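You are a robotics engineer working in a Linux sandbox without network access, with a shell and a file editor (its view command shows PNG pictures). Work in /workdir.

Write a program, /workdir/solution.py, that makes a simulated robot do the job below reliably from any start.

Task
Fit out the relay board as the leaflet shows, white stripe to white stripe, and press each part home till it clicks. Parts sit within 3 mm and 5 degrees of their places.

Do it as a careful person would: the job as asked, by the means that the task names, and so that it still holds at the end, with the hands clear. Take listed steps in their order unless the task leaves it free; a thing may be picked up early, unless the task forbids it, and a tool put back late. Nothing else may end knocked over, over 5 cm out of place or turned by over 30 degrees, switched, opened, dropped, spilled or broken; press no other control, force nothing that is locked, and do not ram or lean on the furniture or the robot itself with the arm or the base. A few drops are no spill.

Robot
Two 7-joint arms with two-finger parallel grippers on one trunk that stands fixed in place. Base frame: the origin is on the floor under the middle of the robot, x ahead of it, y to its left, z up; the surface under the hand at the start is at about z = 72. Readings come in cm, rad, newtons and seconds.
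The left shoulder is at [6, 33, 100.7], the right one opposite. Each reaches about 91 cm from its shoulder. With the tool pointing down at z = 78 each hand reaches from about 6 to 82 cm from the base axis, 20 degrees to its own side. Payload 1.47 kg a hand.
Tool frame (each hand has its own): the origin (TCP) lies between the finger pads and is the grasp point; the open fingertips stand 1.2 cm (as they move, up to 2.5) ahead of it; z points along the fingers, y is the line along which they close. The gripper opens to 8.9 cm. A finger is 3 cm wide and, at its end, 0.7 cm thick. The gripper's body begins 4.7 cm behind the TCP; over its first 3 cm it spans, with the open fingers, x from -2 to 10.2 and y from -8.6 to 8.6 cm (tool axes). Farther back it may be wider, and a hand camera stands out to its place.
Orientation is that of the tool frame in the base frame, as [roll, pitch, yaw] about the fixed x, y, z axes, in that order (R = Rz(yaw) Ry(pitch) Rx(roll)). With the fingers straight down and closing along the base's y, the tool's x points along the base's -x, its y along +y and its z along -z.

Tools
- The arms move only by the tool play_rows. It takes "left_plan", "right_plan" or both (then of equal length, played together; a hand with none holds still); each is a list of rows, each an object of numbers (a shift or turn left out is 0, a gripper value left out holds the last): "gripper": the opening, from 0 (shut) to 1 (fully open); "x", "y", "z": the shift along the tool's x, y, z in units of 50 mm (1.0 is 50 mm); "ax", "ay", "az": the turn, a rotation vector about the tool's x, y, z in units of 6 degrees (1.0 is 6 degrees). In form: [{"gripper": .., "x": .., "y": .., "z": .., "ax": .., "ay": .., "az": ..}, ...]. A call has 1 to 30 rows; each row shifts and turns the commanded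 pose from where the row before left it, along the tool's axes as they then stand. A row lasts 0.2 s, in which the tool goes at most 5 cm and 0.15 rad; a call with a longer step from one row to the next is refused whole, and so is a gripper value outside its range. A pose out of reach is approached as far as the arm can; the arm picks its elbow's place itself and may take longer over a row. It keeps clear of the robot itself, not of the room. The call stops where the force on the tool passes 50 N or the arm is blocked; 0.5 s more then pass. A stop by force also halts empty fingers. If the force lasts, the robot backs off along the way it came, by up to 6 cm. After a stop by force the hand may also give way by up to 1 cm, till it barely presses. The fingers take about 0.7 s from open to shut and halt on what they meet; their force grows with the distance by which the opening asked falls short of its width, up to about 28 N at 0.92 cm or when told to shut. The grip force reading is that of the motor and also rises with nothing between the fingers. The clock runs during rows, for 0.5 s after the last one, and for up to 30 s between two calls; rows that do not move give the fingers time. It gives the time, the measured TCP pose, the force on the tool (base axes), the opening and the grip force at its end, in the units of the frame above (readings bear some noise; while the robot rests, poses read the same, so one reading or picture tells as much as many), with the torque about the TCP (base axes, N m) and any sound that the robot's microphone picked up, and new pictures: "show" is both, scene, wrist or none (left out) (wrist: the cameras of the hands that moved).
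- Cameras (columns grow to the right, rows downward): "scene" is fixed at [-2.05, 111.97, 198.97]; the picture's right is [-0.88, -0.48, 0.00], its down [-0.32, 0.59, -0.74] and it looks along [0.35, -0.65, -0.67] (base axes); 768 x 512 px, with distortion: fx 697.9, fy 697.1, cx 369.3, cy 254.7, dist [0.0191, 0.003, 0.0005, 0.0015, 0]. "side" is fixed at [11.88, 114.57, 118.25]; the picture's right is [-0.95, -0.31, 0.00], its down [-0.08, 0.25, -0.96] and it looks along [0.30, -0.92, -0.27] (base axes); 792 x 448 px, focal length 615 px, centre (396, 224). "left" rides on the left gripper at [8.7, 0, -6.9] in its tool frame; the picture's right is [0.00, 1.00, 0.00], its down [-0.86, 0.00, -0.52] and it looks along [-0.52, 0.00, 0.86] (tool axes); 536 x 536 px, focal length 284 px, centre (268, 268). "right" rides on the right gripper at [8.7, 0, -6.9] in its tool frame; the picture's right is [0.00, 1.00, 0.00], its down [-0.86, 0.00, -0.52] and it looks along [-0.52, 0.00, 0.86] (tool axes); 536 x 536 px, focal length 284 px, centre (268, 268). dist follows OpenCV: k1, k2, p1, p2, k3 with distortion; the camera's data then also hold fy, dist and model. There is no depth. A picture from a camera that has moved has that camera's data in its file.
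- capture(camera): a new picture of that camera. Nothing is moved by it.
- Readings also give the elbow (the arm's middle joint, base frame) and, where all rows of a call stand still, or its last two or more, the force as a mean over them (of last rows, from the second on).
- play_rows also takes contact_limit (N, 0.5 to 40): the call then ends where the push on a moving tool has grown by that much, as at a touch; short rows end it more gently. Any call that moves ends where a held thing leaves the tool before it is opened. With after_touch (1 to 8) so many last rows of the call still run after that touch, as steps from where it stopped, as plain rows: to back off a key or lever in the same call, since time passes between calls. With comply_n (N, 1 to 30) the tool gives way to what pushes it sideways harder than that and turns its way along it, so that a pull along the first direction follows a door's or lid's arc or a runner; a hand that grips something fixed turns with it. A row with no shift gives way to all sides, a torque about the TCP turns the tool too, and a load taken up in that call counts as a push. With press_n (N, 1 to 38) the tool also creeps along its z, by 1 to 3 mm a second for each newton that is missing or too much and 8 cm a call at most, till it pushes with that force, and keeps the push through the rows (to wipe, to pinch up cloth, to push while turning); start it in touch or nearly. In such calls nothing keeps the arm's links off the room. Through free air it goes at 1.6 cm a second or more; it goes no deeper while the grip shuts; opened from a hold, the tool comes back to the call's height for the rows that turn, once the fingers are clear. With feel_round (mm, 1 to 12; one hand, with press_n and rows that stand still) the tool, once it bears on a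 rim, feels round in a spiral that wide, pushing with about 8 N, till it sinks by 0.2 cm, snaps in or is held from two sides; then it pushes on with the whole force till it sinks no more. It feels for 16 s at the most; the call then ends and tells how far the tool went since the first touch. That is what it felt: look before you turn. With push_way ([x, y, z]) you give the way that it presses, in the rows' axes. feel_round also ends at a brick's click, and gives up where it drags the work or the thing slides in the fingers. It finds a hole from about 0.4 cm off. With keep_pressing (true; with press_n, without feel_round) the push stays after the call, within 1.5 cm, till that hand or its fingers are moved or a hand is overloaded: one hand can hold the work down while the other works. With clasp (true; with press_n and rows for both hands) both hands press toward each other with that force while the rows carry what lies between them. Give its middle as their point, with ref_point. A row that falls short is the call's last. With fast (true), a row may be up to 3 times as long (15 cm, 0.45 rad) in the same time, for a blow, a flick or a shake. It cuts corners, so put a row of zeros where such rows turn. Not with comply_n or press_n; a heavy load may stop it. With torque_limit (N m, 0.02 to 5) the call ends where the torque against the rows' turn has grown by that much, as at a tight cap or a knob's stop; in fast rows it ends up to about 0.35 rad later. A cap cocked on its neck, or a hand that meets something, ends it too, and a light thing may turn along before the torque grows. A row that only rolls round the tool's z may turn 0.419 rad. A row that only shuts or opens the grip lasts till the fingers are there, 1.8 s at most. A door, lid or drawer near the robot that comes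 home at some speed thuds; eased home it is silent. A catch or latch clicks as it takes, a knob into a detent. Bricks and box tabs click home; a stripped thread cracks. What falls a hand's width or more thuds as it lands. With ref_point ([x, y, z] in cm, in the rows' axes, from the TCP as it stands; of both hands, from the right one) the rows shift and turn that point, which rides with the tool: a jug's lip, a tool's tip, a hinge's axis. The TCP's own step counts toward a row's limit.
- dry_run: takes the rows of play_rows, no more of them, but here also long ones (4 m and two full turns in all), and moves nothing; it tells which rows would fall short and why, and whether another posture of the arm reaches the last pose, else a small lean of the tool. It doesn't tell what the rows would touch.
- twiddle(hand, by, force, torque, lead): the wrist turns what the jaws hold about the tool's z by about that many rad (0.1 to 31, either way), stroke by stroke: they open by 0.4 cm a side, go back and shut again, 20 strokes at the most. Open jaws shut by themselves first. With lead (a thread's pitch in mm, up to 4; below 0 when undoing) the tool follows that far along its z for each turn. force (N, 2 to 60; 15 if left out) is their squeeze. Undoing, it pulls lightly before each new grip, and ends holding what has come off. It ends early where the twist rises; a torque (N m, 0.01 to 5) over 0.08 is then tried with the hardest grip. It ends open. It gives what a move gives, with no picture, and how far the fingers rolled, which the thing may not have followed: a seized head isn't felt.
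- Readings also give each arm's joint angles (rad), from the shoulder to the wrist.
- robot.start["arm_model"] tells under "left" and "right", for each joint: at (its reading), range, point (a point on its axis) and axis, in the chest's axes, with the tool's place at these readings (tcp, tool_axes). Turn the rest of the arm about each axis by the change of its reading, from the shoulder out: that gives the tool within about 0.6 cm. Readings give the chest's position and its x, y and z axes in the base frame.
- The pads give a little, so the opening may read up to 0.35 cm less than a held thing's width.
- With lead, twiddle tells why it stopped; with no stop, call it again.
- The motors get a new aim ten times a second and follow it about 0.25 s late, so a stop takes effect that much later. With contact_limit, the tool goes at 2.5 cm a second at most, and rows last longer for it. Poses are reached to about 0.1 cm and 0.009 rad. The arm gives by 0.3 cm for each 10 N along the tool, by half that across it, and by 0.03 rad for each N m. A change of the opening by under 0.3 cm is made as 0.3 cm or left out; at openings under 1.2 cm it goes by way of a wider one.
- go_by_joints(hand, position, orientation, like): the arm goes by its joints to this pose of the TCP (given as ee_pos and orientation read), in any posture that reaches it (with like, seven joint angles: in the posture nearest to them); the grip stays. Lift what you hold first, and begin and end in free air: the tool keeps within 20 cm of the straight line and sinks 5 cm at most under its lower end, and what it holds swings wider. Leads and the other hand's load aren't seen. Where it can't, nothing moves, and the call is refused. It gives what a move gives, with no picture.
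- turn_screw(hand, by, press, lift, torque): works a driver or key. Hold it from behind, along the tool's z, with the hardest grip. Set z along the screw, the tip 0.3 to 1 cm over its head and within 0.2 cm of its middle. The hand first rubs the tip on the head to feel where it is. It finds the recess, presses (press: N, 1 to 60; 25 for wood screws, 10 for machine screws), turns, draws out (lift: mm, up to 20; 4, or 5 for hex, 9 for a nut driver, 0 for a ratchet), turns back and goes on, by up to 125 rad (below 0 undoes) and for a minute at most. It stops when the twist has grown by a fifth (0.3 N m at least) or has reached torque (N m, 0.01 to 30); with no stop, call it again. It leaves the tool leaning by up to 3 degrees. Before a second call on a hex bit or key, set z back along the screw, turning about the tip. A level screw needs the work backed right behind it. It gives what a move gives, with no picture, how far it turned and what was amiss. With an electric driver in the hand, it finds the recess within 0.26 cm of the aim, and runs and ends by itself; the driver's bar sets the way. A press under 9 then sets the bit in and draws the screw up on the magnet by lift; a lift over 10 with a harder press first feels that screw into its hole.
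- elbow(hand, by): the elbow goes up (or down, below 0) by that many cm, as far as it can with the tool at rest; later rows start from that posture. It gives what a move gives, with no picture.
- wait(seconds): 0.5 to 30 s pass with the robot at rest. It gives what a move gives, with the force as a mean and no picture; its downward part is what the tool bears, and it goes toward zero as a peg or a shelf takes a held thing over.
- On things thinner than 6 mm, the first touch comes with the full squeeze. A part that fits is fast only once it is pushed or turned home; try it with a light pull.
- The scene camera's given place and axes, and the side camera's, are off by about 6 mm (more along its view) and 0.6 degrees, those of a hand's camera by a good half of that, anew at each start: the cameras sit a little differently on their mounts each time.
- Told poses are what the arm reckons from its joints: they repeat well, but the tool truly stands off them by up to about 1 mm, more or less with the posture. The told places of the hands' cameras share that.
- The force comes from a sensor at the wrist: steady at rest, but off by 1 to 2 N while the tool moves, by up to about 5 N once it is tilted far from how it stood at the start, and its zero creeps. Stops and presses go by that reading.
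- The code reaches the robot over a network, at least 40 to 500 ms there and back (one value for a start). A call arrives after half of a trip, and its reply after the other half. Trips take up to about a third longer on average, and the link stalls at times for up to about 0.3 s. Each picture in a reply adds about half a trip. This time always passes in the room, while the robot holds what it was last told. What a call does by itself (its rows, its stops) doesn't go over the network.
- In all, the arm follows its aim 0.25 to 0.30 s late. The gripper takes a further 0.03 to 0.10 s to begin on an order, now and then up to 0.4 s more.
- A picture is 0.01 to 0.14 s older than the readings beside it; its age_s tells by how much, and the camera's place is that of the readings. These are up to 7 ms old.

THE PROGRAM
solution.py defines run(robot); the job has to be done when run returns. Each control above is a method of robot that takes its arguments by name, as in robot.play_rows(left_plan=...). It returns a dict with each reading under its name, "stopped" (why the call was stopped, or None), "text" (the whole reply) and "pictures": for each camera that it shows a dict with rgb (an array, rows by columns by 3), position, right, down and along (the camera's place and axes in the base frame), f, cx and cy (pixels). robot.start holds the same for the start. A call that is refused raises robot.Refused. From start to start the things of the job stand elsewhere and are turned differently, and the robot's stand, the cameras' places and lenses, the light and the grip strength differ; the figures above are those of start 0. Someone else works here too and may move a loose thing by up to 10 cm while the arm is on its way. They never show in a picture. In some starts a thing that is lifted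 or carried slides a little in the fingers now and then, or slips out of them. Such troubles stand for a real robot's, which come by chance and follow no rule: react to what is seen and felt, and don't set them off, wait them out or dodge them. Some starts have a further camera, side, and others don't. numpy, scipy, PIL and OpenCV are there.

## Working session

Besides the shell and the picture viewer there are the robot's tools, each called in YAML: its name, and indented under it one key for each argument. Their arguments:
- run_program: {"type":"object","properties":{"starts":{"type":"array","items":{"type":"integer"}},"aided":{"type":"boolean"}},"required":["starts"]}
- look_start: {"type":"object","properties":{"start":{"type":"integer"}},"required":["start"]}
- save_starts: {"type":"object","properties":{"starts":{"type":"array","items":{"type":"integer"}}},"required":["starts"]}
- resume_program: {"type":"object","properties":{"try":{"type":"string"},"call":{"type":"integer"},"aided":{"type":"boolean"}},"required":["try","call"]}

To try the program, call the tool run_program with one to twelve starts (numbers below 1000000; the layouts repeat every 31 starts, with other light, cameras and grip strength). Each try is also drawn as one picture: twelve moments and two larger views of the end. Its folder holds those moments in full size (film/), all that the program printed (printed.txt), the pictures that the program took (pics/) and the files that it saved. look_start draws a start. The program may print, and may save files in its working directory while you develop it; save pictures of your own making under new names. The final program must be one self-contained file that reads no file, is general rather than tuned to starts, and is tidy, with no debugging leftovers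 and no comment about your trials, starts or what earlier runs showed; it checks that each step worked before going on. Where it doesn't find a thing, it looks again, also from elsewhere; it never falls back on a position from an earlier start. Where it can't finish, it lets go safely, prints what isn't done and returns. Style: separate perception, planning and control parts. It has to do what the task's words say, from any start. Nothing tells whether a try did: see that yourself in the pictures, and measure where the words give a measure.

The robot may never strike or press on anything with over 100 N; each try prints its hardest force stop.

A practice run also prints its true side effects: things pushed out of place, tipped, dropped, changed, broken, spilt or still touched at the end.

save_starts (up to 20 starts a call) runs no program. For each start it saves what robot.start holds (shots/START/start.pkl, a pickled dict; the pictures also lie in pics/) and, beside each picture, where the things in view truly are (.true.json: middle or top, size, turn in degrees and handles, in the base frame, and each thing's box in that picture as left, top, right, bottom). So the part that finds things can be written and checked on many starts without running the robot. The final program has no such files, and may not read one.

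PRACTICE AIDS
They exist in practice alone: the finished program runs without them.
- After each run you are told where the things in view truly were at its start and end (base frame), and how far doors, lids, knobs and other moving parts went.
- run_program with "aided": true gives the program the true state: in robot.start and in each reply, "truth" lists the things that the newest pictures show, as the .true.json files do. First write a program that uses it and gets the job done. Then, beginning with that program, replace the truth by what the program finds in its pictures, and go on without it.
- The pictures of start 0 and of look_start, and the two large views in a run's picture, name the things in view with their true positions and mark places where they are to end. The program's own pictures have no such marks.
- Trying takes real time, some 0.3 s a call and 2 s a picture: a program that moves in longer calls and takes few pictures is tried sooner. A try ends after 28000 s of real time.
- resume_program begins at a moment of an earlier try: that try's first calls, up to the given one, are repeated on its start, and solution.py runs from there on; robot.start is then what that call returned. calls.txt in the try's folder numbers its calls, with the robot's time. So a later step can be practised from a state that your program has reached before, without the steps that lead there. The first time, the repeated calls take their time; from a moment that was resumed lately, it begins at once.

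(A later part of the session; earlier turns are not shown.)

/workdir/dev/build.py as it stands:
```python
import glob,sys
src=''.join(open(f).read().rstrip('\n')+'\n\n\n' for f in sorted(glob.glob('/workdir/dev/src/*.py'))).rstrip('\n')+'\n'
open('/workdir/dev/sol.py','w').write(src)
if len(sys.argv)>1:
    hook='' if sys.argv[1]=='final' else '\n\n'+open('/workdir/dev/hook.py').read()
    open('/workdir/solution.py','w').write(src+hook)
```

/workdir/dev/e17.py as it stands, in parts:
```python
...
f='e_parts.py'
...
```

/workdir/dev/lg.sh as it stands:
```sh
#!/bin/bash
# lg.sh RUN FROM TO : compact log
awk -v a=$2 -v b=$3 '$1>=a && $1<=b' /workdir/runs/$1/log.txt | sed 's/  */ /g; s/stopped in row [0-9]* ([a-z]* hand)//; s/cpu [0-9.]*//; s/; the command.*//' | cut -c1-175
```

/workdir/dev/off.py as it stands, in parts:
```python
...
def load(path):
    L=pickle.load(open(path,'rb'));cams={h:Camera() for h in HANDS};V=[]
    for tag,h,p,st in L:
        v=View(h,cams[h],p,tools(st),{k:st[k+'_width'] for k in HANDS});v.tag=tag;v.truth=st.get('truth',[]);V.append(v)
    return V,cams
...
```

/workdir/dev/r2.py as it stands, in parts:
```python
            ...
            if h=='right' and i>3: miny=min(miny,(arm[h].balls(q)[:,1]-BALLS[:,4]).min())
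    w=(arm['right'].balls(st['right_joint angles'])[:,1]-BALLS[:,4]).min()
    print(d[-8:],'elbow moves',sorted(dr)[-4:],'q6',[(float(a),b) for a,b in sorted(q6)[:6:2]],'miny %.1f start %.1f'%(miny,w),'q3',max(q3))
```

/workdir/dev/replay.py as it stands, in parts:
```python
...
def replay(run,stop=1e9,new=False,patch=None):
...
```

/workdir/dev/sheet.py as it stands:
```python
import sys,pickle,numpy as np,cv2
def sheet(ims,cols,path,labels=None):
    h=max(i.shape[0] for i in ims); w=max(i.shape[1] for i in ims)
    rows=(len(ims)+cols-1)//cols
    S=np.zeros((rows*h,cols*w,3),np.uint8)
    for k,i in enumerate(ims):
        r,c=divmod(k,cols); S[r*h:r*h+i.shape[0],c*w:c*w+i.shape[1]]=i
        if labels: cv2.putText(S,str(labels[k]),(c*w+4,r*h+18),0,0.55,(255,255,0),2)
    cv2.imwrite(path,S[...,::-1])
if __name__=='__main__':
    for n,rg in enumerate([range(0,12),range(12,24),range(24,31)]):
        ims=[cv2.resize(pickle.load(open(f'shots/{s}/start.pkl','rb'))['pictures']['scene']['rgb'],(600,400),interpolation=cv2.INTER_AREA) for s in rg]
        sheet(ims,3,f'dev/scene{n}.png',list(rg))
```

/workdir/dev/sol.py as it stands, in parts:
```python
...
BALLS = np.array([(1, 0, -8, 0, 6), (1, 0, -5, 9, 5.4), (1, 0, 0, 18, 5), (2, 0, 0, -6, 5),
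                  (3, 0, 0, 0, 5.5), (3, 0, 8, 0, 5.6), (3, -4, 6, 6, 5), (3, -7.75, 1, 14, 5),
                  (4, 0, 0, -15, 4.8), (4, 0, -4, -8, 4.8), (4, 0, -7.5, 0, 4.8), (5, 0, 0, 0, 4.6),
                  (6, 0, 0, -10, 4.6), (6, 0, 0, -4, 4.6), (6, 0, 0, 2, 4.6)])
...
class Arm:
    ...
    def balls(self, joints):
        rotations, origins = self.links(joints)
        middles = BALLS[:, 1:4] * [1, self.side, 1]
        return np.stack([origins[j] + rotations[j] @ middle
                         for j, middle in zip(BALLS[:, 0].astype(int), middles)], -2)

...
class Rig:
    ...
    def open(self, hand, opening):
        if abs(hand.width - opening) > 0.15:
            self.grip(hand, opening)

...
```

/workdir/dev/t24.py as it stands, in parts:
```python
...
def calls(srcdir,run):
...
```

run_program:
  starts: [6202,6205,6216,6219,6227,6230]
  aided: true

```text
start 6202: the program ran to its end; ended at 1021 s after 469 calls; force stops 0; side effects: none; picture: runs/028_start6202/film.png
truly, at the start (base frame, cm): red relay middle [47.2, -12.8, 73.4], turned 57.0 degrees; blue relay middle [51.1, 11.1, 73.4], turned 27.0 degrees; blue relay middle [71.2, -14.6, 73.9], turned -90.0 degrees; blue relay middle [52.1, 3.5, 73.4], turned -149.0 degrees; terminal block middle [53.4, -3.1, 72.7], turned -37.0 degrees; yellow fuse middle [73.1, 34.2, 72.5], turned -157.0 degrees; large capacitor middle [44.3, -5.3, 73.5], turned 141.0 degrees; left parts holder middle [63.0, 20.5, 72.8], turned -90.0 degrees; right parts holder middle [63.0, -24.5, 72.8], turned -90.0 degrees; new coil middle [61.5, 42.5, 74.5], turned -65.0 degrees
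truly, at the end (base frame, cm): red relay middle [69.5, 6.1, 75.5], turned -90.0 degrees; blue relay middle [69.5, -4.6, 75.5], turned -90.0 degrees; blue relay middle [69.5, 0.7, 75.5], turned -90.0 degrees; blue relay middle [69.5, -10.0, 75.5], turned -90.0 degrees; terminal block middle [62.9, 4.8, 75.2], turned -90.0 degrees; yellow fuse middle [62.9, -2.0, 75.2], turned 90.0 degrees; large capacitor middle [62.9, -8.8, 76.1], turned -90.0 degrees; new coil middle [61.5, 42.5, 74.5], turned -65.0 degrees; right parts holder middle [63.0, -24.5, 72.8], turned -90.0 degrees; left parts holder middle [63.0, 20.5, 72.8], turned -90.0 degrees
MAIN: chaos drop at [67.  4. 85.]
COIL 1: chaos drop at [57.  1. 86.]
COIL 1: chaos drop at [55.  1. 85.]
COIL 2: the fingers missed the blue relay
COIL 3: the blue relay isn't where it was
24 V IN: chaos drop at [45.  0. 82.]
4700 uF: chaos drop at [58. -5. 85.]
All parts are pressed home.

start 6205: the program ran to its end; ended at 1346 s after 598 calls; force stops 0; side effects: rb can on the floor; picture: runs/028_start6205/film.png
truly, at the start (base frame, cm): red relay middle [75.0, -20.5, 73.4], turned -175.0 degrees; blue relay middle [74.5, 24.1, 73.4], turned 59.0 degrees; blue relay middle [50.9, 10.7, 73.4], turned -117.0 degrees; blue relay middle [51.4, -31.7, 73.4], turned 113.0 degrees; terminal block middle [51.0, 4.4, 72.7], turned 160.0 degrees; yellow fuse middle [52.0, -10.9, 72.5], turned 45.0 degrees; large capacitor middle [41.1, -14.2, 73.5], turned 84.0 degrees; left parts holder middle [63.0, 20.5, 72.8], turned -90.0 degrees; right parts holder middle [63.0, -24.5, 72.8], turned -90.0 degrees; new coil middle [61.5, 42.5, 74.5], turned -65.0 degrees
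truly, at the end (base frame, cm): red relay middle [69.5, 6.1, 75.5], turned -90.0 degrees; blue relay middle [69.5, -4.7, 75.5], turned -90.0 degrees; blue relay middle [69.5, -10.0, 75.5], turned -90.0 degrees; blue relay middle [69.4, 0.7, 75.5], turned -90.0 degrees; terminal block middle [62.9, 4.8, 75.2], turned -90.0 degrees; yellow fuse middle [62.9, -2.0, 75.2], turned -90.0 degrees; large capacitor middle [84.6, 47.3, 1.5], turned 112.0 degrees; new coil middle [61.5, 42.5, 74.5], turned -65.0 degrees; right parts holder middle [63.0, -24.5, 72.8], turned -90.0 degrees; left parts holder middle [63.0, 20.5, 72.8], turned -90.0 degrees
MAIN: chaos drop at [55. -4. 83.]
COIL 1: chaos drop at [63.  4. 86.]
COIL 1: chaos drop at [61.  2. 88.]
COIL 3: the blue relay slipped out of the left hand
24 V IN: chaos drop at [61.  5. 84.]
FUSE: chaos drop at [47. -7. 81.]
4700 uF: the capacitor is nowhere to be seen
4700 uF: the capacitor is nowhere to be seen
Not done: capacitor into 4700 uF

start 6216: the program ran to its end; ended at 1195 s after 519 calls; force stops 0; side effects: none; picture: runs/028_start6216/film.png
truly, at the start (base frame, cm): red relay middle [36.9, -10.1, 73.4], turned 80.0 degrees; blue relay middle [47.0, 3.5, 73.4], turned 3.0 degrees; blue relay middle [68.2, 14.8, 73.4], turned 157.0 degrees; blue relay middle [58.6, -39.3, 73.4], turned -149.0 degrees; terminal block middle [34.8, 5.7, 72.7], turned -168.0 degrees; yellow fuse middle [52.1, -6.4, 72.7], turned -155.0 degrees; large capacitor middle [37.3, -27.7, 73.5], turned -118.0 degrees; left parts holder middle [58.0, 15.5, 72.8], turned -90.0 degrees; right parts holder middle [58.0, -29.5, 72.8], turned -90.0 degrees; new coil middle [56.5, 37.5, 74.5], turned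 -65.0 degrees
truly, at the end (base frame, cm): red relay middle [64.5, 1.1, 75.5], turned -91.0 degrees; blue relay middle [64.5, -15.1, 75.5], turned -90.0 degrees; blue relay middle [64.5, -9.7, 75.5], turned -90.0 degrees; blue relay middle [64.5, -4.3, 75.5], turned -90.0 degrees; terminal block middle [57.9, -0.2, 75.2], turned -90.0 degrees; yellow fuse middle [61.8, -7.7, 74.2], turned 60.0 degrees; large capacitor middle [57.9, -13.8, 76.1], turned -90.0 degrees; new coil middle [56.5, 37.5, 74.5], turned -65.0 degrees; right parts holder middle [58.0, -29.5, 72.8], turned -90.0 degrees; left parts holder middle [58.0, 15.5, 72.8], turned -90.0 degrees; star knob middle [56.2, 60.0, 80.3], turned -90.0 degrees; coil clamp middle [61.5, 60.0, 79.9], turned -90.0 degrees; burnt coil middle [61.5, 60.0, 76.1], turned -90.0 degrees; star knob middle [66.8, 60.0, 80.3], turned -90.0 degrees
COIL 1: chaos drop at [57. -6. 85.]
COIL 1: chaos drop at [64. -4. 85.]
24 V IN: chaos drop at [55. -1. 84.]
24 V IN: the fingers missed the terminal block
FUSE: chaos drop at [58. -7. 85.]
FUSE: there is no way to take the fuse
FUSE: there is no way to take the fuse
FUSE: there is no way to take the fuse
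FUSE: there is no way to take the fuse
FUSE: there is no way to take the fuse
FUSE: there is no way to take the fuse
FUSE: there is no way to take the fuse
FUSE: there is no way to take the fuse
FUSE: there is no way to take the fuse
FUSE: there is no way to take the fuse
FUSE: there is no way to take the fuse
4700 uF: chaos drop at [ 55. -13.  85.]
FUSE: there is no way to take the fuse
FUSE: there is no way to take the fuse
FUSE: there is no way to take the fuse
FUSE: there is no way to take the fuse
FUSE: there is no way to take the fuse
FUSE: there is no way to take the fuse
FUSE: there is no way to take the fuse
FUSE: there is no way to take the fuse
FUSE: there is no way to take the fuse
FUSE: there is no way to take the fuse
FUSE: there is no way to take the fuse
FUSE: there is no way to take the fuse
Not done: fuse into FUSE

start 6219: the program ran to its end; ended at 1536 s after 641 calls; force stops 0; side effects: none; picture: runs/028_start6219/film.png
truly, at the start (base frame, cm): red relay middle [46.9, -29.7, 73.4], turned -26.0 degrees; blue relay middle [46.1, 8.2, 73.4], turned -71.0 degrees; blue relay middle [61.0, -20.3, 73.9], turned -90.0 degrees; blue relay middle [72.2, -27.6, 73.4], turned -5.0 degrees; terminal block middle [52.2, -3.4, 73.0], turned -155.0 degrees; yellow fuse middle [38.0, 12.3, 72.5], turned 81.0 degrees; large capacitor middle [41.2, -2.0, 73.5], turned -94.0 degrees; left parts holder middle [58.0, 15.5, 72.8], turned -90.0 degrees; right parts holder middle [58.0, -29.5, 72.8], turned -90.0 degrees; new coil middle [56.5, 37.5, 74.5], turned -65.0 degrees; leaflet middle [85.2, -2.3, 85.3], turned -88.0 degrees
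truly, at the end (base frame, cm): red relay middle [64.5, 1.1, 75.5], turned -90.0 degrees; blue relay middle [64.5, -15.1, 75.5], turned -90.0 degrees; blue relay middle [64.5, -4.3, 75.5], turned -90.0 degrees; blue relay middle [64.5, -9.7, 75.5], turned -90.0 degrees; terminal block middle [57.9, -0.2, 75.2], turned -90.0 degrees; yellow fuse middle [57.9, -7.0, 75.2], turned -90.0 degrees; large capacitor middle [-95.2, 49.2, 1.5], turned 2.0 degrees; new coil middle [56.5, 37.5, 74.5], turned -65.0 degrees; right parts holder middle [58.0, -29.5, 72.8], turned -90.0 degrees; left parts holder middle [58.0, 15.5, 72.8], turned -90.0 degrees
MAIN: chaos drop at [60. -1. 85.]
COIL 1: chaos drop at [59. -6. 85.]
COIL 1: chaos drop at [56. -0. 85.]
24 V IN: the terminal block has moved
FUSE: chaos drop at [52. -6. 84.]
4700 uF: the right arm didn't get where it was sent: stopped (right hand): the arm was blocked (forearm on something outside); the commanded pose is now the measured one
4700 uF: the capacitor is nowhere to be seen
4700 uF: the capacitor is nowhere to be seen
Not done: capacitor into 4700 uF

start 6227: the program ran to its end; ended at 1276 s after 565 calls; force stops 0; side effects: none; picture: runs/028_start6227/film.png
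truly, at the start (base frame, cm): red relay middle [59.6, -37.6, 73.4], turned 37.0 degrees; blue relay middle [69.4, 22.1, 73.4], turned -93.0 degrees; blue relay middle [52.3, 7.3, 73.6], turned -179.0 degrees; blue relay middle [45.6, 5.8, 73.4], turned 92.0 degrees; terminal block middle [58.1, 12.1, 73.0], turned 59.0 degrees; yellow fuse middle [68.4, 15.1, 72.5], turned 119.0 degrees; large capacitor middle [49.2, -10.0, 73.5], turned -79.0 degrees; star knob middle [56.2, 65.0, 80.3], turned -90.0 degrees; right parts holder middle [58.0, -24.5, 72.8], turned -90.0 degrees; coil clamp middle [61.5, 65.0, 79.9], turned -90.0 degrees; burnt coil middle [61.5, 65.0, 76.1], turned -90.0 degrees; star knob middle [66.8, 65.0, 80.3], turned -90.0 degrees; new coil middle [56.5, 42.5, 74.5], turned -65.0 degrees
truly, at the end (base frame, cm): red relay middle [64.5, 6.1, 75.5], turned -90.0 degrees; blue relay middle [64.5, -10.0, 75.5], turned -90.0 degrees; blue relay middle [64.5, 0.7, 75.5], turned -90.0 degrees; blue relay middle [64.5, -4.7, 75.5], turned -90.0 degrees; terminal block middle [57.9, 4.8, 75.2], turned -90.0 degrees; yellow fuse middle [57.9, -2.0, 75.2], turned -90.0 degrees; large capacitor middle [57.9, -8.8, 76.1], turned -90.0 degrees; new coil middle [56.5, 42.5, 74.5], turned -65.0 degrees; right parts holder middle [58.0, -24.5, 72.8], turned -90.0 degrees; left parts holder middle [58.0, 20.5, 72.8], turned -90.0 degrees; star knob middle [56.2, 65.0, 80.3], turned -90.0 degrees; coil clamp middle [61.5, 65.0, 79.9], turned -90.0 degrees
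MAIN: chaos drop at [55.  1. 85.]
COIL 1: chaos drop at [57.  3. 85.]
COIL 1: chaos drop at [63.  0. 85.]
24 V IN: chaos drop at [55.  5. 84.]
4700 uF: chaos drop at [57. -9. 85.]
4700 uF: the capacitor is nowhere to be seen
All parts are pressed home.

start 6230: the program ran to its end; ended at 1060 s after 501 calls; force stops 0; side effects: none; picture: runs/028_start6230/film.png
truly, at the start (base frame, cm): red relay middle [52.6, -13.8, 73.8], turned 157.0 degrees; blue relay middle [46.9, -7.6, 73.4], turned 112.0 degrees; blue relay middle [70.4, -25.0, 73.7], turned 0.0 degrees; blue relay middle [46.4, -30.4, 73.4], turned 170.0 degrees; terminal block middle [71.3, 15.6, 72.7], turned -100.0 degrees; yellow fuse middle [50.1, 19.5, 72.5], turned -126.0 degrees; large capacitor middle [73.2, -11.2, 73.5], turned -4.0 degrees; left parts holder middle [58.0, 10.5, 72.8], turned -90.0 degrees; new coil middle [56.5, 32.5, 74.5], turned -65.0 degrees; right parts holder middle [58.0, -34.5, 72.8], turned -90.0 degrees
truly, at the end (base frame, cm): red relay middle [64.5, -3.9, 75.5], turned -91.0 degrees; blue relay middle [64.5, -9.3, 75.5], turned -90.0 degrees; blue relay middle [64.5, -20.1, 75.5], turned -90.0 degrees; blue relay middle [64.5, -14.7, 75.5], turned -90.0 degrees; terminal block middle [57.9, -5.2, 75.2], turned -90.0 degrees; yellow fuse middle [57.9, -12.0, 75.2], turned 90.0 degrees; large capacitor middle [57.9, -18.8, 76.1], turned -90.0 degrees; new coil middle [56.5, 32.5, 74.5], turned -65.0 degrees; right parts holder middle [58.0, -34.5, 72.8], turned -90.0 degrees; left parts holder middle [58.0, 10.7, 72.8], turned -90.0 degrees
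MAIN: chaos drop at [59. -0. 85.]
COIL 2: chaos drop at [46. -8. 99.]
COIL 2: chaos drop at [ 47. -14.  80.]
24 V IN: chaos drop at [68. 11. 82.]
FUSE: chaos drop at [53. -7. 84.]
4700 uF: chaos drop at [63. -4. 87.]
All parts are pressed home.
```

```bash
cd /workdir/dev; grep -n "SETBACK\|capacitor" ../runs/028_start6205/log.txt | sed 's/  */ /g' | cut -c1-170 | head -50
```

```text
28: 37 78.2 anyhow capacitor 3v [ 41. -14.78 73.4 ] sup 0.63 merit 1.35 True err [-0.04 -0.03 -0.08] dyaw -179 tilt 91.9 (true 90)
54: 52 130.3 < SETBACK present chaos drop at [55. -4. 83.]
55: 52 130.3 < SETBACK pass_on chaos drop at [55. -4. 83.]
56: 52 130.3 < SETBACK attempt chaos drop at [55. -4. 83.]
68: 57 142.8 near capacitor 2v [ 41.01 -14.78 73.48] sup 0.68 merit 1.34 True err [-0.04 -0.04 -0. ] dyaw 179 tilt 91.6 (true 90)
160:117 259.7 < SETBACK insert chaos drop at [63. 4. 86.]
161:117 259.7 < SETBACK attempt chaos drop at [63. 4. 86.]
202:145 316.3 < SETBACK insert chaos drop at [61. 2. 88.]
203:145 316.3 < SETBACK attempt chaos drop at [61. 2. 88.]
271:193 421.1 near capacitor 2v [ 40.86 -14.92 73.2 ] sup 0.68 merit 1.40 True err [-0.19 -0.18 -0.32] dyaw 179 tilt 87.7 (true 90)
379:258 576.0 < SETBACK present the blue relay slipped out of the left hand
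380:258 576.0 < SETBACK pass_on the blue relay slipped out of the left hand
381:258 576.0 < SETBACK attempt the blue relay slipped out of the left hand
392:264 594.0 near capacitor 2v [ 40.59 -14.06 74.32] sup 0.06 merit -0.21 False err [-44. -60.85 72.64] dyaw -157 tilt 70.0 (true 90)
393:264 594.0 anyhow capacitor 2v [ 39.33 -14.54 74.56] sup 0.04 merit -0.16 False err [-45.29 -61.6 73.56] dyaw -163 tilt 154.5 (true 90)
483:324 725.1 < SETBACK insert chaos drop at [61. 5. 84.]
484:324 725.1 < SETBACK attempt chaos drop at [61. 5. 84.]
498:333 749.7 anyhow capacitor 2v [25.96 9.53 73.76] sup 0.28 merit 0.31 False err [-58.39 -37.29 72.39] dyaw -131 tilt 104.5 (true 90)
573:382 849.5 < SETBACK present chaos drop at [47. -7. 81.]
574:382 849.5 < SETBACK pass_on chaos drop at [47. -7. 81.]
575:382 849.5 < SETBACK attempt chaos drop at [47. -7. 81.]
632:419 925.8 > fit capacitor 4700 uF
635:419 925.8 > attempt capacitor 4700 uF
636:419 925.8 > search capacitor 
646:434 956.9 anyhow capacitor 3v [62.45 41.28 74.14] sup 0.46 merit 0.54 False err [-22.46 -6.38 72.9 ] dyaw 63 tilt 118.7 (true 90)
647:434 956.9 anyhow capacitor 3v [62.4 40.75 74.69] sup 0.38 merit 0.48 False err [-22.56 -6.91 73.4 ] dyaw 68 tilt 112.8 (true 90)
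648:434 956.9 anyhow capacitor 3v [81.35 44.73 74.54] sup 0.30 merit 0.34 False err [-3.71 -2.8 72.84] dyaw 85 tilt 68.5 (true 90)
649:434 956.9 anyhow capacitor 2v [80.76 44.9 74.07] sup 0.32 merit 0.40 False err [-4.33 -2.64 72.54] dyaw 85 tilt 86.7 (true 90)
659:449 984.0 anyhow capacitor 3v [62.41 41.33 73.99] sup 0.43 merit 0.51 False err [-22.54 -6.36 72.65] dyaw 64 tilt 107.3 (true 90)
660:449 984.0 anyhow capacitor 3v [62.28 39.83 75.72] sup 0.38 merit 0.44 False err [-22.63 -7.9 74.38] dyaw 58 tilt 106.7 (true 90)
661:449 984.0 anyhow capacitor 3v [81.39 44.9 74.38] sup 0.33 merit 0.38 False err [-3.64 -2.66 72.65] dyaw 81 tilt 65.5 (true 90)
662:449 984.0 anyhow capacitor 2v [80.86 45.18 73.77] sup 0.34 merit 0.41 False err [-4.23 -2.38 72.25] dyaw 84 tilt 88.3 (true 90)
663:449 984.0 anyhow capacitor 2v [ 23.76 -18.79 76.41] sup 0.22 merit 0.28 False err [-60.74 -66.62 75.02] dyaw 12 tilt 101.5 (true 90)
678:475 1044.6 anyhow capacitor 3v [61.72 41.42 74.3 ] sup 0.40 merit 0.40 False err [-22.77 -5.91 73.34] dyaw -53 tilt 168.0 (true 90)
679:475 1044.6 anyhow capacitor 3v [81.1 45.51 73.25] sup 0.30 merit 0.33 False err [-4. -2.02 71.68] dyaw 87 tilt 83.0 (true 90)
680:475 1044.6 anyhow capacitor 3v [62.38 40.03 76.21] sup 0.24 merit 0.22 False err [-22.16 -7.33 75.25] dyaw -25 tilt 170.3 (true 90)
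681:475 1044.6 anyhow capacitor 2v [84.78 46.11 76.66] sup 0.33 merit 0.36 False err [ 0.55 -1.56 75.31] dyaw -23 tilt 105.1 (true 90)
682:475 1044.6 anyhow capacitor 3v [24.51 6.6 78.2 ] sup 0.15 merit 0.17 False err [-59.56 -40.85 76.75] dyaw -52 tilt 95.0 (true 90)
698:502 1106.1 anyhow capacitor 3v [62.33 41.21 75.1 ] sup 0.32 merit 0.33 False err [-22.23 -6.17 74.15] dyaw -8 tilt 169.8 (true 90)
699:502 1106.1 anyhow capacitor 3v [80.71 44.89 73.88] sup 0.32 merit 0.36 False err [-4.39 -2.61 72.28] dyaw 90 tilt 79.5 (true 90)
700:502 1106.1 anyhow capacitor 3v [61.74 41.6 75.6 ] sup 0.41 merit 0.34 False err [-22.84 -5.65 74.65] dyaw -132 tilt 173.8 (true 90)
701:502 1106.1 anyhow capacitor 2v [85.66 46.65 76.22] sup 0.40 merit 0.42 False err [ 0.61 -0.32 74.72] dyaw 148 tilt 89.6 (true 90)
702:502 1106.1 anyhow capacitor 3v [23.97 6.5 76.7 ] sup 0.28 merit 0.29 False err [-60.63 -41.35 75.2 ] dyaw 22 tilt 89.6 (true 90)
703:502 1106.1 < SETBACK search the capacitor is nowhere to be seen
704:502 1106.1 < SETBACK attempt the capacitor is nowhere to be seen
723:513 1148.6 > fit capacitor 4700 uF
726:513 1148.6 > attempt capacitor 4700 uF
727:513 1148.6 > search capacitor 
736:527 1186.1 anyhow capacitor 2v [62.61 41.67 73.78] sup 0.50 merit 0.54 False err [-22.38 -5.99 72.41] dyaw 69 tilt 103.8 (true 90)
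737:527 1186.1 anyhow capacitor 2v [83.04 46.45 76.51] sup 0.42 merit 0.42 False err [-1.75 -1.05 75.49] dyaw 64 tilt 150.6 (true 90)
```

```bash
cd /workdir/dev; grep -n "SETBACK\|capacitor" ../runs/028_start6219/log.txt | sed 's/  */ /g' | cut -c1-170 | head -50
```

```text
27: 36 73.8 anyhow capacitor 3v [41.21 -1.4 73.51] sup 0.63 merit 1.33 True err [-0.01 0.06 0.03] dyaw 178 tilt 92.3 (true 90)
66: 61 149.9 < SETBACK insert chaos drop at [60. -1. 85.]
67: 61 149.9 < SETBACK attempt chaos drop at [60. -1. 85.]
172:131 304.0 < SETBACK insert chaos drop at [59. -6. 85.]
173:131 304.0 < SETBACK attempt chaos drop at [59. -6. 85.]
214:159 353.2 < SETBACK insert chaos drop at [56. -0. 85.]
215:159 353.2 < SETBACK attempt chaos drop at [56. -0. 85.]
280:204 447.5 near capacitor 3v [42.44 -1.13 73.81] sup 0.15 merit 0.12 False err [137.75 -50.84 72.47] dyaw -100 tilt 106.5 (true 90)
281:204 447.5 anyhow capacitor 3v [43. -1.34 74.83] sup 0.34 merit 0.39 False err [138.19 -50.3 73.83] dyaw 89 tilt 154.2 (true 90)
285:204 447.5 anyhow capacitor 2v [77.73 40.62 76.17] sup 0.33 merit 0.40 False err [172.54 -8.93 74.5 ] dyaw -40 tilt 72.2 (true 90)
286:204 447.5 anyhow capacitor 2v [76.89 40.03 74.29] sup 0.44 merit 0.49 False err [171.58 -9.32 72.65] dyaw -14 tilt 74.3 (true 90)
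287:204 447.5 anyhow capacitor 2v [74.37 37.91 76.68] sup 0.37 merit 0.43 False err [169.07 -11.48 75.08] dyaw -18 tilt 80.0 (true 90)
451:310 697.6 < SETBACK pick the terminal block has moved
452:310 697.6 < SETBACK attempt the terminal block has moved
551:376 839.9 < SETBACK insert chaos drop at [52. -6. 84.]
552:376 839.9 < SETBACK attempt chaos drop at [52. -6. 84.]
610:414 915.9 > fit capacitor 4700 uF
613:414 915.9 > attempt capacitor 4700 uF
614:414 915.9 > search capacitor 
622:427 938.6 anyhow capacitor 3v [57.47 35.44 74.51] sup 0.30 merit 0.38 False err [152.25 -14.11 73.02] dyaw -38 tilt 92.0 (true 90)
623:427 938.6 anyhow capacitor 3v [76.42 39.65 74.77] sup 0.39 merit 0.48 False err [171.18 -9.82 73.09] dyaw -29 tilt 71.6 (true 90)
624:427 938.6 anyhow capacitor 3v [57.28 34.48 75.65] sup 0.29 merit 0.36 False err [152.02 -14.96 73.96] dyaw -25 tilt 69.8 (true 90)
625:427 938.6 anyhow capacitor 3v [57.18 35.71 74.46] sup 0.39 merit 0.48 False err [152.67 -13.63 73.42] dyaw -152 tilt 145.3 (true 90)
626:427 938.6 anyhow capacitor 3v [75.75 38.81 75.53] sup 0.38 merit 0.48 False err [170.5 -10.62 73.81] dyaw -25 tilt 66.9 (true 90)
635:441 963.8 anyhow capacitor 3v [57.59 35.9 73.94] sup 0.29 merit 0.37 False err [152.41 -13.7 72.44] dyaw -45 tilt 90.7 (true 90)
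636:441 963.8 anyhow capacitor 3v [77.01 40.2 74.4 ] sup 0.34 merit 0.44 False err [171.8 -9.35 72.78] dyaw -39 tilt 76.8 (true 90)
637:441 963.8 anyhow capacitor 3v [57.32 35.7 74.18] sup 0.39 merit 0.42 False err [152.92 -13.13 72.74] dyaw 139 tilt 95.7 (true 90)
638:441 963.8 anyhow capacitor 3v [57.02 34.96 75. ] sup 0.40 merit 0.48 False err [152.4 -14.37 74. ] dyaw -144 tilt 156.8 (true 90)
639:441 963.8 anyhow capacitor 3v [75.92 39.12 75.2 ] sup 0.40 merit 0.50 False err [170.67 -10.35 73.54] dyaw -29 tilt 73.2 (true 90)
654:467 1039.8 anyhow capacitor 3v [57.22 36.33 75.01] sup 0.34 merit 0.32 False err [152.34 -12.83 74.05] dyaw 27 tilt 170.4 (true 90)
655:467 1039.8 anyhow capacitor 3v [77.23 40.2 74.24] sup 0.38 merit 0.47 False err [171.99 -9.31 72.62] dyaw -34 tilt 77.8 (true 90)
656:467 1039.8 anyhow capacitor 2v [78. 40.51 75.8 ] sup 0.36 merit 0.41 False err [172.75 -8.98 74.15] dyaw -31 tilt 75.0 (true 90)
657:467 1039.8 anyhow capacitor 2v [94.51 38.25 78.37] sup 0.22 merit 0.25 False err [189.62 -10.42 76.96] dyaw 82 tilt 100.1 (true 90)
658:467 1039.8 anyhow capacitor 3v [56.86 35.61 74.24] sup 0.33 merit 0.34 False err [152.56 -13.37 72.74] dyaw 159 tilt 89.7 (true 90)
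663:473 1067.2 < SETBACK search the right arm didn't get where it was sent: stopped (right hand): the arm was blocked (forearm on something outside); the commanded pose i
664:473 1067.2 < SETBACK attempt the right arm didn't get where it was sent: stopped (right hand): the arm was blocked (forearm on something outside); the commanded pose 
667:473 1067.2 > attempt capacitor 4700 uF
668:473 1067.2 > search capacitor 
676:486 1106.9 anyhow capacitor 2v [77.5 39.84 77.14] sup 0.39 merit 0.44 False err [172.23 -9.63 75.59] dyaw -28 tilt 84.7 (true 90)
677:486 1106.9 anyhow capacitor 2v [75.75 38.87 75.48] sup 0.38 merit 0.46 False err [170.49 -10.53 73.77] dyaw -22 tilt 67.2 (true 90)
678:486 1106.9 anyhow capacitor 2v [77.39 40.04 74.66] sup 0.41 merit 0.46 False err [172.16 -9.34 72.86] dyaw -21 tilt 56.9 (true 90)
686:499 1144.8 anyhow capacitor 2v [57.51 35.08 74.93] sup 0.42 merit 0.48 False err [152.27 -14.42 73.55] dyaw -31 tilt 102.2 (true 90)
687:499 1144.8 anyhow capacitor 2v [77. 39.67 75.15] sup 0.40 merit 0.46 False err [171.79 -9.68 73.33] dyaw -18 tilt 53.6 (true 90)
688:499 1144.8 anyhow capacitor 2v [76.69 39.55 75.04] sup 0.41 merit 0.50 False err [171.84 -9.72 74.08] dyaw -55 tilt 171.2 (true 90)
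689:499 1144.8 anyhow capacitor 2v [78.6 39.95 73.36] sup 0.48 merit 0.53 False err [173.26 -9.31 71.92] dyaw -5 tilt 97.2 (true 90)
703:524 1189.5 anyhow capacitor 3v [57.25 35. 74.79] sup 0.27 merit 0.31 False err [152.87 -13.84 73.32] dyaw 141 tilt 92.6 (true 90)
704:524 1189.5 anyhow capacitor 3v [76.82 39.68 74.37] sup 0.30 merit 0.39 False err [172.01 -9.54 73.42] dyaw -67 tilt 177.7 (true 90)
705:524 1189.5 anyhow capacitor 3v [75.09 38.23 75.36] sup 0.30 merit 0.38 False err [170.27 -11.1 74.39] dyaw -79 tilt 166.0 (true 90)
706:524 1189.5 anyhow capacitor 3v [76.87 40.15 74.05] sup 0.28 merit 0.36 False err [172.03 -9.09 73.1 ] dyaw -43 tilt 175.0 (true 90)
707:524 1189.5 anyhow capacitor 2v [18.71 2.63 74.35] sup 0.14 merit 0.18 False err [114.04 -47.1 72.86] dyaw -102 tilt 91.6 (true 90)
```

```bash
cd /workdir/dev; cat > t34.py <<'E'
import pickle,sys,numpy as np
run,name=sys.argv[1:3]
C=[c for c in pickle.load(open('../runs/%s/calls.pkl'%run,'rb')) if not isinstance(c[2],str)][1:]
last=None;seen=0
for i,(n,k,r) in enumerate(C):
    if 'thud' in r['text']: print(i+1,n,'THUD',[l for l in r['text'].split('\n') if 'thud' in l][0][:120])
    if r.get('pictures'):
        for t in r.get('truth',[]):
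            if name in t['name']:
                c=np.array(t['centre'])
                if last is None or np.linalg.norm(c-last)>0.3: print('last seen still at',seen,'| now',i+1,c,t['yaw'],t['tilt'])
                last=c;seen=i+1
E
python t34.py 028_start6205 capacitor | head -30; echo; python t34.py 028_start6219 capacitor | head -30
```

```text
last seen still at 0 | now 4 [ 41.1 -14.2  73.5] 84.0 90
143 play_rows THUD heard: thud
258 go_by_joints THUD heard: thud
259 go_by_joints THUD heard: thud
last seen still at 252 | now 262 [84.6 47.3  1.5] 112.0 90

last seen still at 0 | now 2 [41.2 -2.  73.5] -94.0 90
159 play_rows THUD heard: thud
last seen still at 149 | now 162 [-95.2  49.2   1.5] 2.0 90
```

```bash
cd /workdir/dev; ./lg.sh 028_start6205 238 262; echo; ./lg.sh 028_start6219 140 163
```

```text
238 527.0 . play r [69.32 -4.75 78.73] F [ 1. 1. -1.] w 2.8 {'press_n': 24, 'feel_round': 3.5} : it sank and bears again, or is held from two sides; the co the right tool went
239 528.1 . play r [69.31 -4.76 78.73] F [-0. -0. 0.] w 3.88 
240 529.2 . play r [69.24 -4.87 84.64] F [ 0. -0. -0.] w 3.88 
241 529.2 looks_home COIL 2 True
241 529.2 < insert 
241 529.2 < attempt 
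241 529.2 < fit 
241 529.2 > fit blue relay COIL 3
241 529.2 > recover
241 529.2 < recover 
241 529.2 > attempt blue relay COIL 3
241 529.2 > pick blue relay@[48.39 -3.11 73.31] 
241 529.2 > inspect blue relay@[48.39 -3.11 73.31] left
242 533.6 . play r [69.26 -4.85 90.72] F [ 0. -0. 0.] w 3.88 {'contact_limit': 10} 
243 538.4 . go_b r [ 35.96 -33.05 98. ] F [-0. -0. -0.] w 3.88 dq 0.01 
244 539.7 . play l [36.03 33.01 98.02] F [-1. 1. 0.] w 8.88 
245 545.9 . go_b l [48.62 -3.07 82.32] F [-1. 1. 0.] w 8.88 dq 0.05 
247 552.2 . go_b l [48.38 -3.3 82.32] F [-1. 1. 0.] w 8.88 dq 0.01 
248 552.2 near blue relay 2v [48.4 -3.06 73.32] sup 0.62 merit 2.30 True err [ 0. 0.04 -0.03] dyaw 84 tilt 179.1 (true 180)
248 552.2 anyhow blue relay 2v [48.4 -3.06 73.32] sup 0.62 merit 2.30 True err [ 0. 0.04 -0.03] dyaw 84 tilt 179.1 (true 180)
248 552.2 near terminal block 2v [51.26 4.89 72.64] sup 0.74 merit 2.04 True err [ 0.07 -0.02 -0.06] dyaw 90 tilt 89.9 (true 90)
248 552.2 < inspect 
249 555.9 . play l [48.37 -3.31 82.32] F [-1. 1. 0.] w 4.0 
250 559.5 . go_b l [43.56 -5.77 85.96] F [-1. 1. 0.] w 4.0 dq 0.06 
251 563.2 . go_b l [46.44 0.86 79.95] F [-1. 1. 0.] w 4.0 dq 0.02 
253 566.7 . play l [48.44 -3.21 76.04] F [-1. 1. 0.] w 4.0 {'contact_limit': 6} 
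254 568.0 . play l [48.43 -3.22 76.04] F [-1. 1. 0.] w 2.8 
255 569.5 . play l [48.46 -3.24 77.47] F [-1. 1. -0.] w 2.8 {'contact_limit': 12} 
256 570.6 . play l [48.5 -3.23 83. ] F [-1. 1. -0.] w 2.8 
256 570.6 < pick Pick(left pass slant 49 spare 1.20) 
256 570.6 > pass_on left 
256 570.6 > present left 
256 570.6 REFUSED go_by_joints it found no way there; nothing moved
257 572.4 . go_b l [48.51 -3.2 88.05] F [-1. 1. -0.] w 2.8 dq 0.04 
257 572.4 REFUSED go_by_joints it found no way there; nothing moved
257 572.4 REFUSED go_by_joints it found no way there; nothing moved
258 576.0 . go_b l [47.68 -0.59 90.77] F [-0. 1. 0.] w 0.0 dq 0.02 stopped (left hand): the held thing left the tool
258 576.0 < SETBACK present the blue relay slipped out of the left hand
258 576.0 < SETBACK pass_on the blue relay slipped out of the left hand
258 576.0 < SETBACK attempt the blue relay slipped out of the left hand
258 576.0 > recover
258 576.0 < recover 
258 576.0 > attempt blue relay COIL 3
258 576.0 > search blue relay 
259 580.2 . go_b l [36.02 33.02 98.02] F [-0. 1. 0.] w 0.0 dq 0.03 heard: thud
260 581.7 . play r [ 35.99 -33.03 98. ] F [ 0. -0. 0.] w 8.88 
261 588.0 . go_b r [46.54 -0.56 94.43] F [-0. -0. -0.] w 8.88 dq 0.07 

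140 321.6 . go_b l [45.72 9.34 80.63] F [-0. -0. -0.] w 4.0 dq 0.01 
142 325.1 . play l [45.69 9.34 74.75] F [-0. -0. 0.] w 4.0 {'contact_limit': 6} 
143 326.2 . play l [45.67 9.35 74.77] F [-0. -0. 0.] w 2.8 
144 327.5 . play l [45.62 9.38 76.25] F [-0. -0. -0.] w 2.8 {'contact_limit': 12} 
145 328.8 . play l [45.63 9.31 81.77] F [ 0. -0. -1.] w 2.8 
145 328.8 < pick Pick(left pass slant 1 spare 1.20) 
145 328.8 > pass_on left 
145 328.8 > present left 
146 331.7 . go_b l [45.02 2.08 81.71] F [-1. 1. -2.] w 2.8 dq 0.04 
147 334.2 . go_b r [45.02 -6.09 88.15] F [-0. -1. -0.] w 8.88 dq 0.13 
147 334.2 < present Pass(roll 90 lean 0) 
149 334.2 near blue relay 2v [44.99 -0.27 82.03] sup 0.69 merit 0.85 False err [-0.01 -0.18 0.05] dyaw 179 tilt 45.6 (true 45)
149 334.2 load moved [0.03 0.13 0.24] [-0.59 -0.18 -0.14] err [-0.03 -0.15 0.07] dyaw 179 tilt 45.5 (true 45)
150 337.2 . play r [45.01 -6.11 88.18] F [-0. -1. -0.] w 4.08 
151 340.3 . play r [45. -2.13 83.96] F [-0. -1. -0.] w 4.08 {'contact_limit': 6} 
152 341.4 . play r [45.01 -2.15 83.97] F [-1. -1. -0.] w 2.8 
153 342.5 . play l [45.02 2.1 81.7 ] F [-1. 1. -2.] w 3.92 
154 343.8 . play l [44.97 6.41 85.96] F [-1. 1. -2.] w 3.92 
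154 343.8 < pass_on right 
154 343.8 > insert right COIL 1
155 346.4 . go_b l [36. 33.04 97.99] F [-0. -0. -0.] w 3.92 dq 0.03 
156 349.5 . go_b r [55.57 -0.12 84.53] F [-0. -0. -1.] w 2.8 dq 0.06 
157 350.7 . play r [55.59 -0.13 84.59] F [-1. -0. -0.] w 4.0 
158 351.9 . play r [55.58 -0.13 84.58] F [-1. -0. -0.] w 4.0 
159 353.2 . play r [55.58 -0.13 84.58] F [-1. -0. -0.] w 0.0 heard: thud
159 353.2 < SETBACK insert chaos drop at [56. -0. 85.]
159 353.2 < SETBACK attempt chaos drop at [56. -0. 85.]
159 353.2 > recover
159 353.2 < recover 
159 353.2 > attempt blue relay COIL 1
159 353.2 > pick blue relay@[ 61.2 -20.64 73.81] 
159 353.2 > inspect blue relay@[ 61.2 -20.64 73.81] right
160 355.2 . play r [55.58 -0.13 84.58] F [-1. -0. -0.] w 8.88 
161 357.0 . go_b r [ 60.98 -20.7 82.76] F [-0. -0. -0.] w 8.88 dq 0.01 
163 360.2 . go_b r [ 61.31 -20.42 82.78] F [-0. 0. -0.] w 8.88 dq 0.01 
```

```bash
cd /workdir/dev; ./lg.sh 028_start6219 467 474; grep -h "blocked" ../runs/0[12]*/log.txt | grep "\. " | cut -c1-200 | head; cat pics.py
```

```text
467 1039.8 anyhow capacitor 3v [57.22 36.33 75.01] sup 0.34 merit 0.32 False err [152.34 -12.83 74.05] dyaw 27 tilt 170.4 (true 90)
467 1039.8 anyhow capacitor 3v [77.23 40.2 74.24] sup 0.38 merit 0.47 False err [171.99 -9.31 72.62] dyaw -34 tilt 77.8 (true 90)
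467 1039.8 anyhow capacitor 2v [78. 40.51 75.8 ] sup 0.36 merit 0.41 False err [172.75 -8.98 74.15] dyaw -31 tilt 75.0 (true 90)
467 1039.8 anyhow capacitor 2v [94.51 38.25 78.37] sup 0.22 merit 0.25 False err [189.62 -10.42 76.96] dyaw 82 tilt 100.1 (true 90)
467 1039.8 anyhow capacitor 3v [56.86 35.61 74.24] sup 0.33 merit 0.34 False err [152.56 -13.37 72.74] dyaw 159 tilt 89.7 (true 90)
468 1053.5 . go_b l [36.01 32.95 98.02] F [-0. -0. 0.] w 8.88 dq 0.03 
469 1059.9 . go_b r [ 37.95 -15.14 88.44] F [-1. 0. 0.] w 8.85 dq 0.08 
471 1062.7 . go_b r [ 37.16 -15.91 88.44] F [-1. 1. -0.] w 8.85 dq 0.01 
473 1067.2 . go_b r [ 41.87 -36.71 88.35] F [-1. 0. -0.] w 8.85 dq 0.10 stopped (right hand): the arm was blocked (forearm on something outside)
473 1067.2 < SETBACK search the right arm didn't get where it was sent: stopped (right hand): the arm was blocked (forearm on something outside)
473 1067.2 < SETBACK attempt the right arm didn't get where it was sent: stopped (right hand): the arm was blocked (forearm on something outside)
473 1067.2 > recover
473 1067.2 < recover 
473 1067.2 > attempt capacitor 4700 uF
473 1067.2 > search capacitor 
474 1073.8 . go_b r [ 35.96 -32.97 98.04] F [-1. 0. 0.] w 8.85 dq 0.00 
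298  662.5       . play r [ 36.9  -28.4   80.52] F [-0.  0. -0.] w 2.96  stopped in row 2 (right hand): the arm was blocked (forearm on something outside); the com 
473 1067.2       . go_b r [ 41.87 -36.71  88.35] F [-1.  0. -0.] w 8.85 dq 0.10 stopped (right hand): the arm was blocked (forearm on something outside); the commanded po 
import sys,glob,cv2,pickle,functools,numpy as np
sys.path.insert(0,'/workdir/dev')
from sheet import sheet
"""pics.py RUN:call[:x,y,r] ..."""
@functools.cache
def calls(r): return [c for c in pickle.load(open('/workdir/runs/%s/calls.pkl'%r,'rb')) if not isinstance(c[2],str)]
ims=[];lab=[]
for a in sys.argv[1:]:
    p=a.split(':');im=cv2.imdecode(list(calls(p[0])[int(p[1])][2]['pictures'].values())[0]['rgb'],1)
    if len(p)>2:
        x,y,r=map(int,p[2].split(','));im=im[max(0,y-r):y+r,max(0,x-r):x+r]
    im=cv2.resize(im,(400,400),interpolation=cv2.INTER_CUBIC);ims.append((255*(im/255.)**.75).astype(np.uint8));lab.append(p[0][4:]+':'+p[1])
sheet(ims,min(3,len(ims)),'/workdir/dev/a.png',lab)
```

View /workdir/runs/028_start6216/film.png

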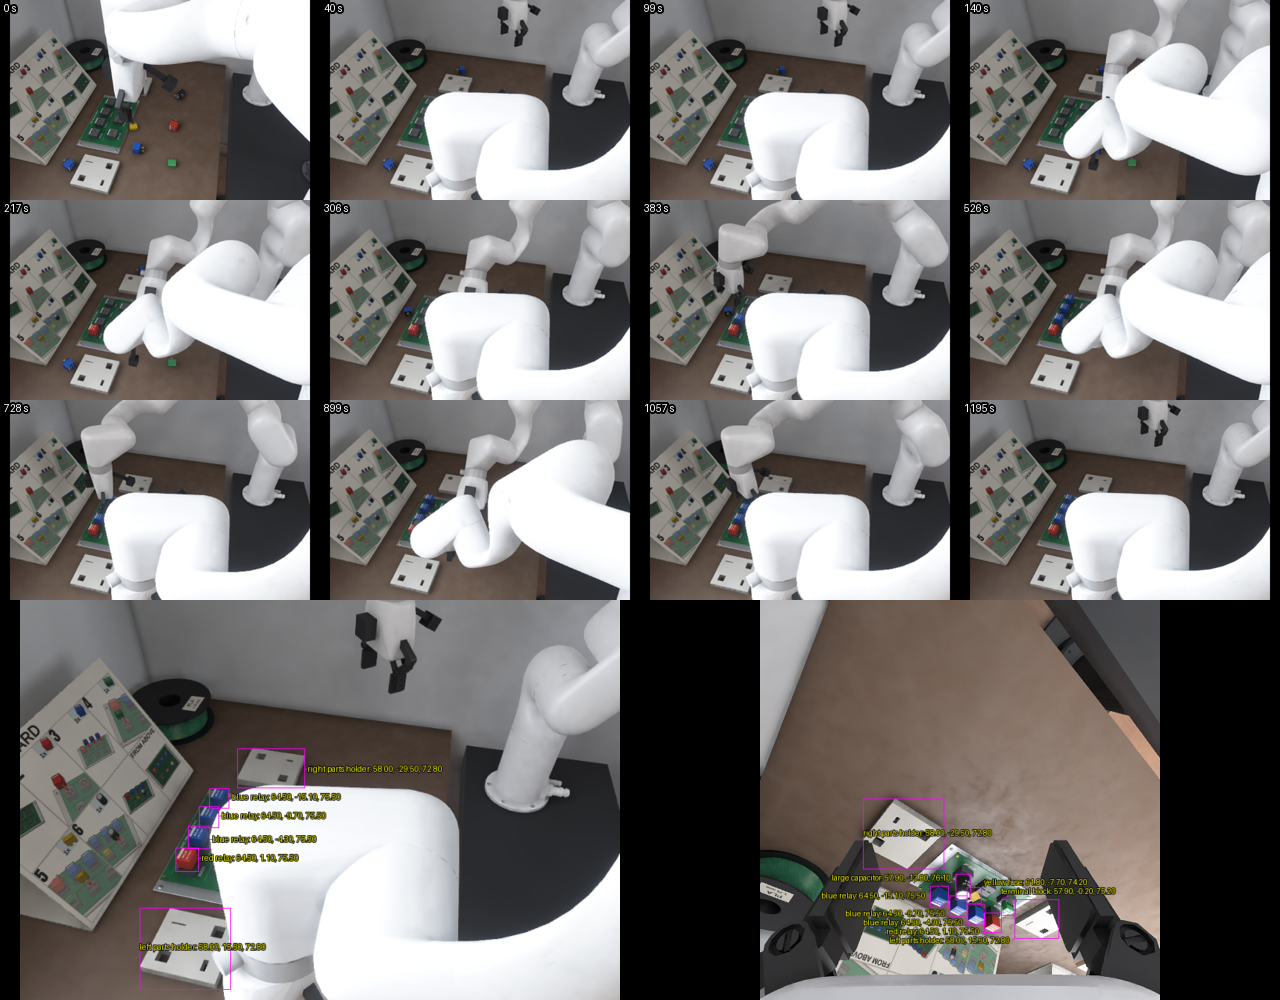

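```bash
cd /workdir/dev; grep -l "arm was blocked" ../runs/0[12]*/log.txt; grep -n "fuse" ../runs/028_start6216/log.txt | sed 's/  */ /g' | cut -c1-170 | sed -n 8,24p
```

```text
../runs/026_start31016/log.txt
../runs/028_start6219/log.txt
458:314 649.0 > attempt fuse FUSE
459:314 649.0 > pick fuse@[50.06 -6.61 72.61] 
460:314 649.0 > inspect fuse@[50.06 -6.61 72.61] right
465:320 662.8 near fuse 2v [50.1 -6.71 72.58] sup 0.75 merit 2.56 True err [0.1 0.01 0.07] dyaw 90 tilt 88.7 (true 86)
466:320 662.8 anyhow fuse 2v [50.1 -6.71 72.58] sup 0.75 merit 2.56 True err [0.1 0.01 0.07] dyaw 90 tilt 88.7 (true 86)
483:334 685.0 near fuse 2v [44.97 0.25 82.04] sup 0.69 merit 2.09 True err [-0.03 0.24 0.03] dyaw 90 tilt 22.2 (true 23)
501:344 701.6 > attempt fuse FUSE
502:344 701.6 > search fuse 
507:350 718.1 anyhow fuse 2v [61.48 -7.51 74.21] sup 0.66 merit 2.60 True err [ 0.13 -0.06 0.2 ] dyaw -90 tilt 110.0 (true 109)
509:350 718.1 > pick fuse@[61.48 -7.51 74.21] 
510:350 718.1 > inspect fuse@[61.48 -7.51 74.21] right
513:354 730.7 near fuse 2v [61.5 -7.47 74.22] sup 0.73 merit 2.61 True err [ 0.14 -0.02 0.24] dyaw -90 tilt 113.0 (true 109)
514:354 730.7 anyhow fuse 2v [61.5 -7.47 74.22] sup 0.73 merit 2.62 True err [ 0.14 -0.02 0.24] dyaw -90 tilt 112.9 (true 109)
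516:354 730.7 < SETBACK pick there is no way to take the fuse
517:354 730.7 < SETBACK attempt there is no way to take the fuse
520:354 730.7 > make_room fuse@[61.5 -7.47 74.22] 
522:354 730.7 > attempt fuse FUSE
```

```bash
cd /workdir/dev; cat > t35.py <<'E'
from replay import *
import numpy as np,time
np.set_printoptions(precision=2,suppress=True,linewidth=200)
m,fr=replay('028_start6219',472)
job=[f['self'] for f in fr.values() if 'self' in f and type(f['self']).__name__=='Job'][0]
C=[c for c in pickle.load(open('../runs/028_start6219/calls.pkl','rb')) if not isinstance(c[2],str)]
n,k,r=C[473];print(k);print(r['text'])
h=job.hands[1];print('wall',job.room.wall,'board',job.room.board[:3,3]);print('from',h.joints,'to',np.array(k['like']),'at',np.array(r['right_joint angles']))
for q in (h.joints,np.array(k['like']),np.array(r['right_joint angles'])):
    b=h.arm.balls(q);print((b[:,1]-m.BALLS[:,4]).round(1));
print(b)
E
timeout 550 python t35.py
```

```text
MAIN: chaos drop at [60. -1. 85.]
COIL 1: chaos drop at [59. -6. 85.]
COIL 1: chaos drop at [56. -0. 85.]
24 V IN: the terminal block has moved
FUSE: chaos drop at [52. -6. 84.]
{'hand': 'right', 'position': [41.98470178139152, -37.149966461278375, 88.43524642448718], 'like': [0.8957946795149094, -0.4354767956752845, -0.9879719711870278, 2.5302795715632604, -0.46020681478965386, 0.9157308165922035, -2.7201157520383523], 'orientation': [3.141592653589793, 0.0, 2.9670597283903604]}
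t: 1067.2
left_ee_pos: [36.02, 32.99, 97.99]
left_orientation: [3.142, 0.0, 2.444]
left_contact_force: [-0.6, -0.2, 0.1]
left_ft_torque: [0.02, -0.07, 0.02]
left_width: 8.88
left_gripper_force: 0.0
left_joint angles: [-0.033, -0.606, 0.028, 2.545, 0.017, 1.203, 2.428]
left_elbow: [-6.3, 32.4, 127.8]
right_ee_pos: [41.87, -36.71, 88.35]
right_orientation: [-3.126, -0.002, 2.93]
right_contact_force: [-0.7, 0.1, -0.1]
right_ft_torque: [0.0, -0.12, 0.01]
right_width: 8.85
right_gripper_force: 0.1
right_joint angles: [0.803, -0.38, -0.883, 2.539, -0.396, 0.895, -2.717]
right_elbow: [3.51, -41.4, 129.08]
the right forearm leant on something, up to 77 N
chest position: [0.0, 0.03, 100.7]
chest axes: [[1.0, 0.0, 0.0], [0.0, 1.0, -0.0001], [0.0, 0.0001, 1.0]]
hardest press of base, trunk or arm so far: 77 N
stops so far: 1
stopped (right hand): the arm was blocked (forearm on something outside); the commanded pose is now the measured one
wall -75.0 board [61.15 -7.   74.66]
from [ 0.06 -0.29  0.44  2.57  0.17  0.84 -1.2 ] to [ 0.9  -0.44 -0.99  2.53 -0.46  0.92 -2.72] at [ 0.8  -0.38 -0.88  2.54 -0.4   0.9  -2.72]
[-31.  -33.6 -38.3 -38.4 -36.5 -43.6 -38.1 -30.  -27.5 -21.9 -16.5 -23.3 -20.5 -20.5 -20.5]
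[-34.  -38.2 -43.9 -45.7 -48.8 -56.4 -54.  -48.9 -46.7 -41.5 -36.5 -43.6 -41.7 -41.7 -41.7]
[-33.4 -37.3 -42.8 -44.2 -46.9 -54.7 -52.2 -47.1 -45.1 -40.1 -35.4 -42.6 -40.9 -41.  -41.1]
[[  0.24 -27.44 100.69]
 [  0.08 -31.93 109.05]
 [  1.36 -37.8  117.41]
 [ -0.   -39.22 122.33]
 [  3.52 -41.41 129.14]
 [  3.19 -49.07 126.84]
 [ 10.42 -47.19 126.51]
 [ 19.14 -42.07 125.59]
 [ 23.17 -40.3  122.56]
 [ 27.64 -35.29 118.08]
 [ 32.97 -30.62 112.98]
 [ 34.56 -37.95 113.09]
 [ 41.99 -36.34 113.34]
 [ 41.96 -36.43 107.35]
 [ 41.93 -36.52 101.35]]
```

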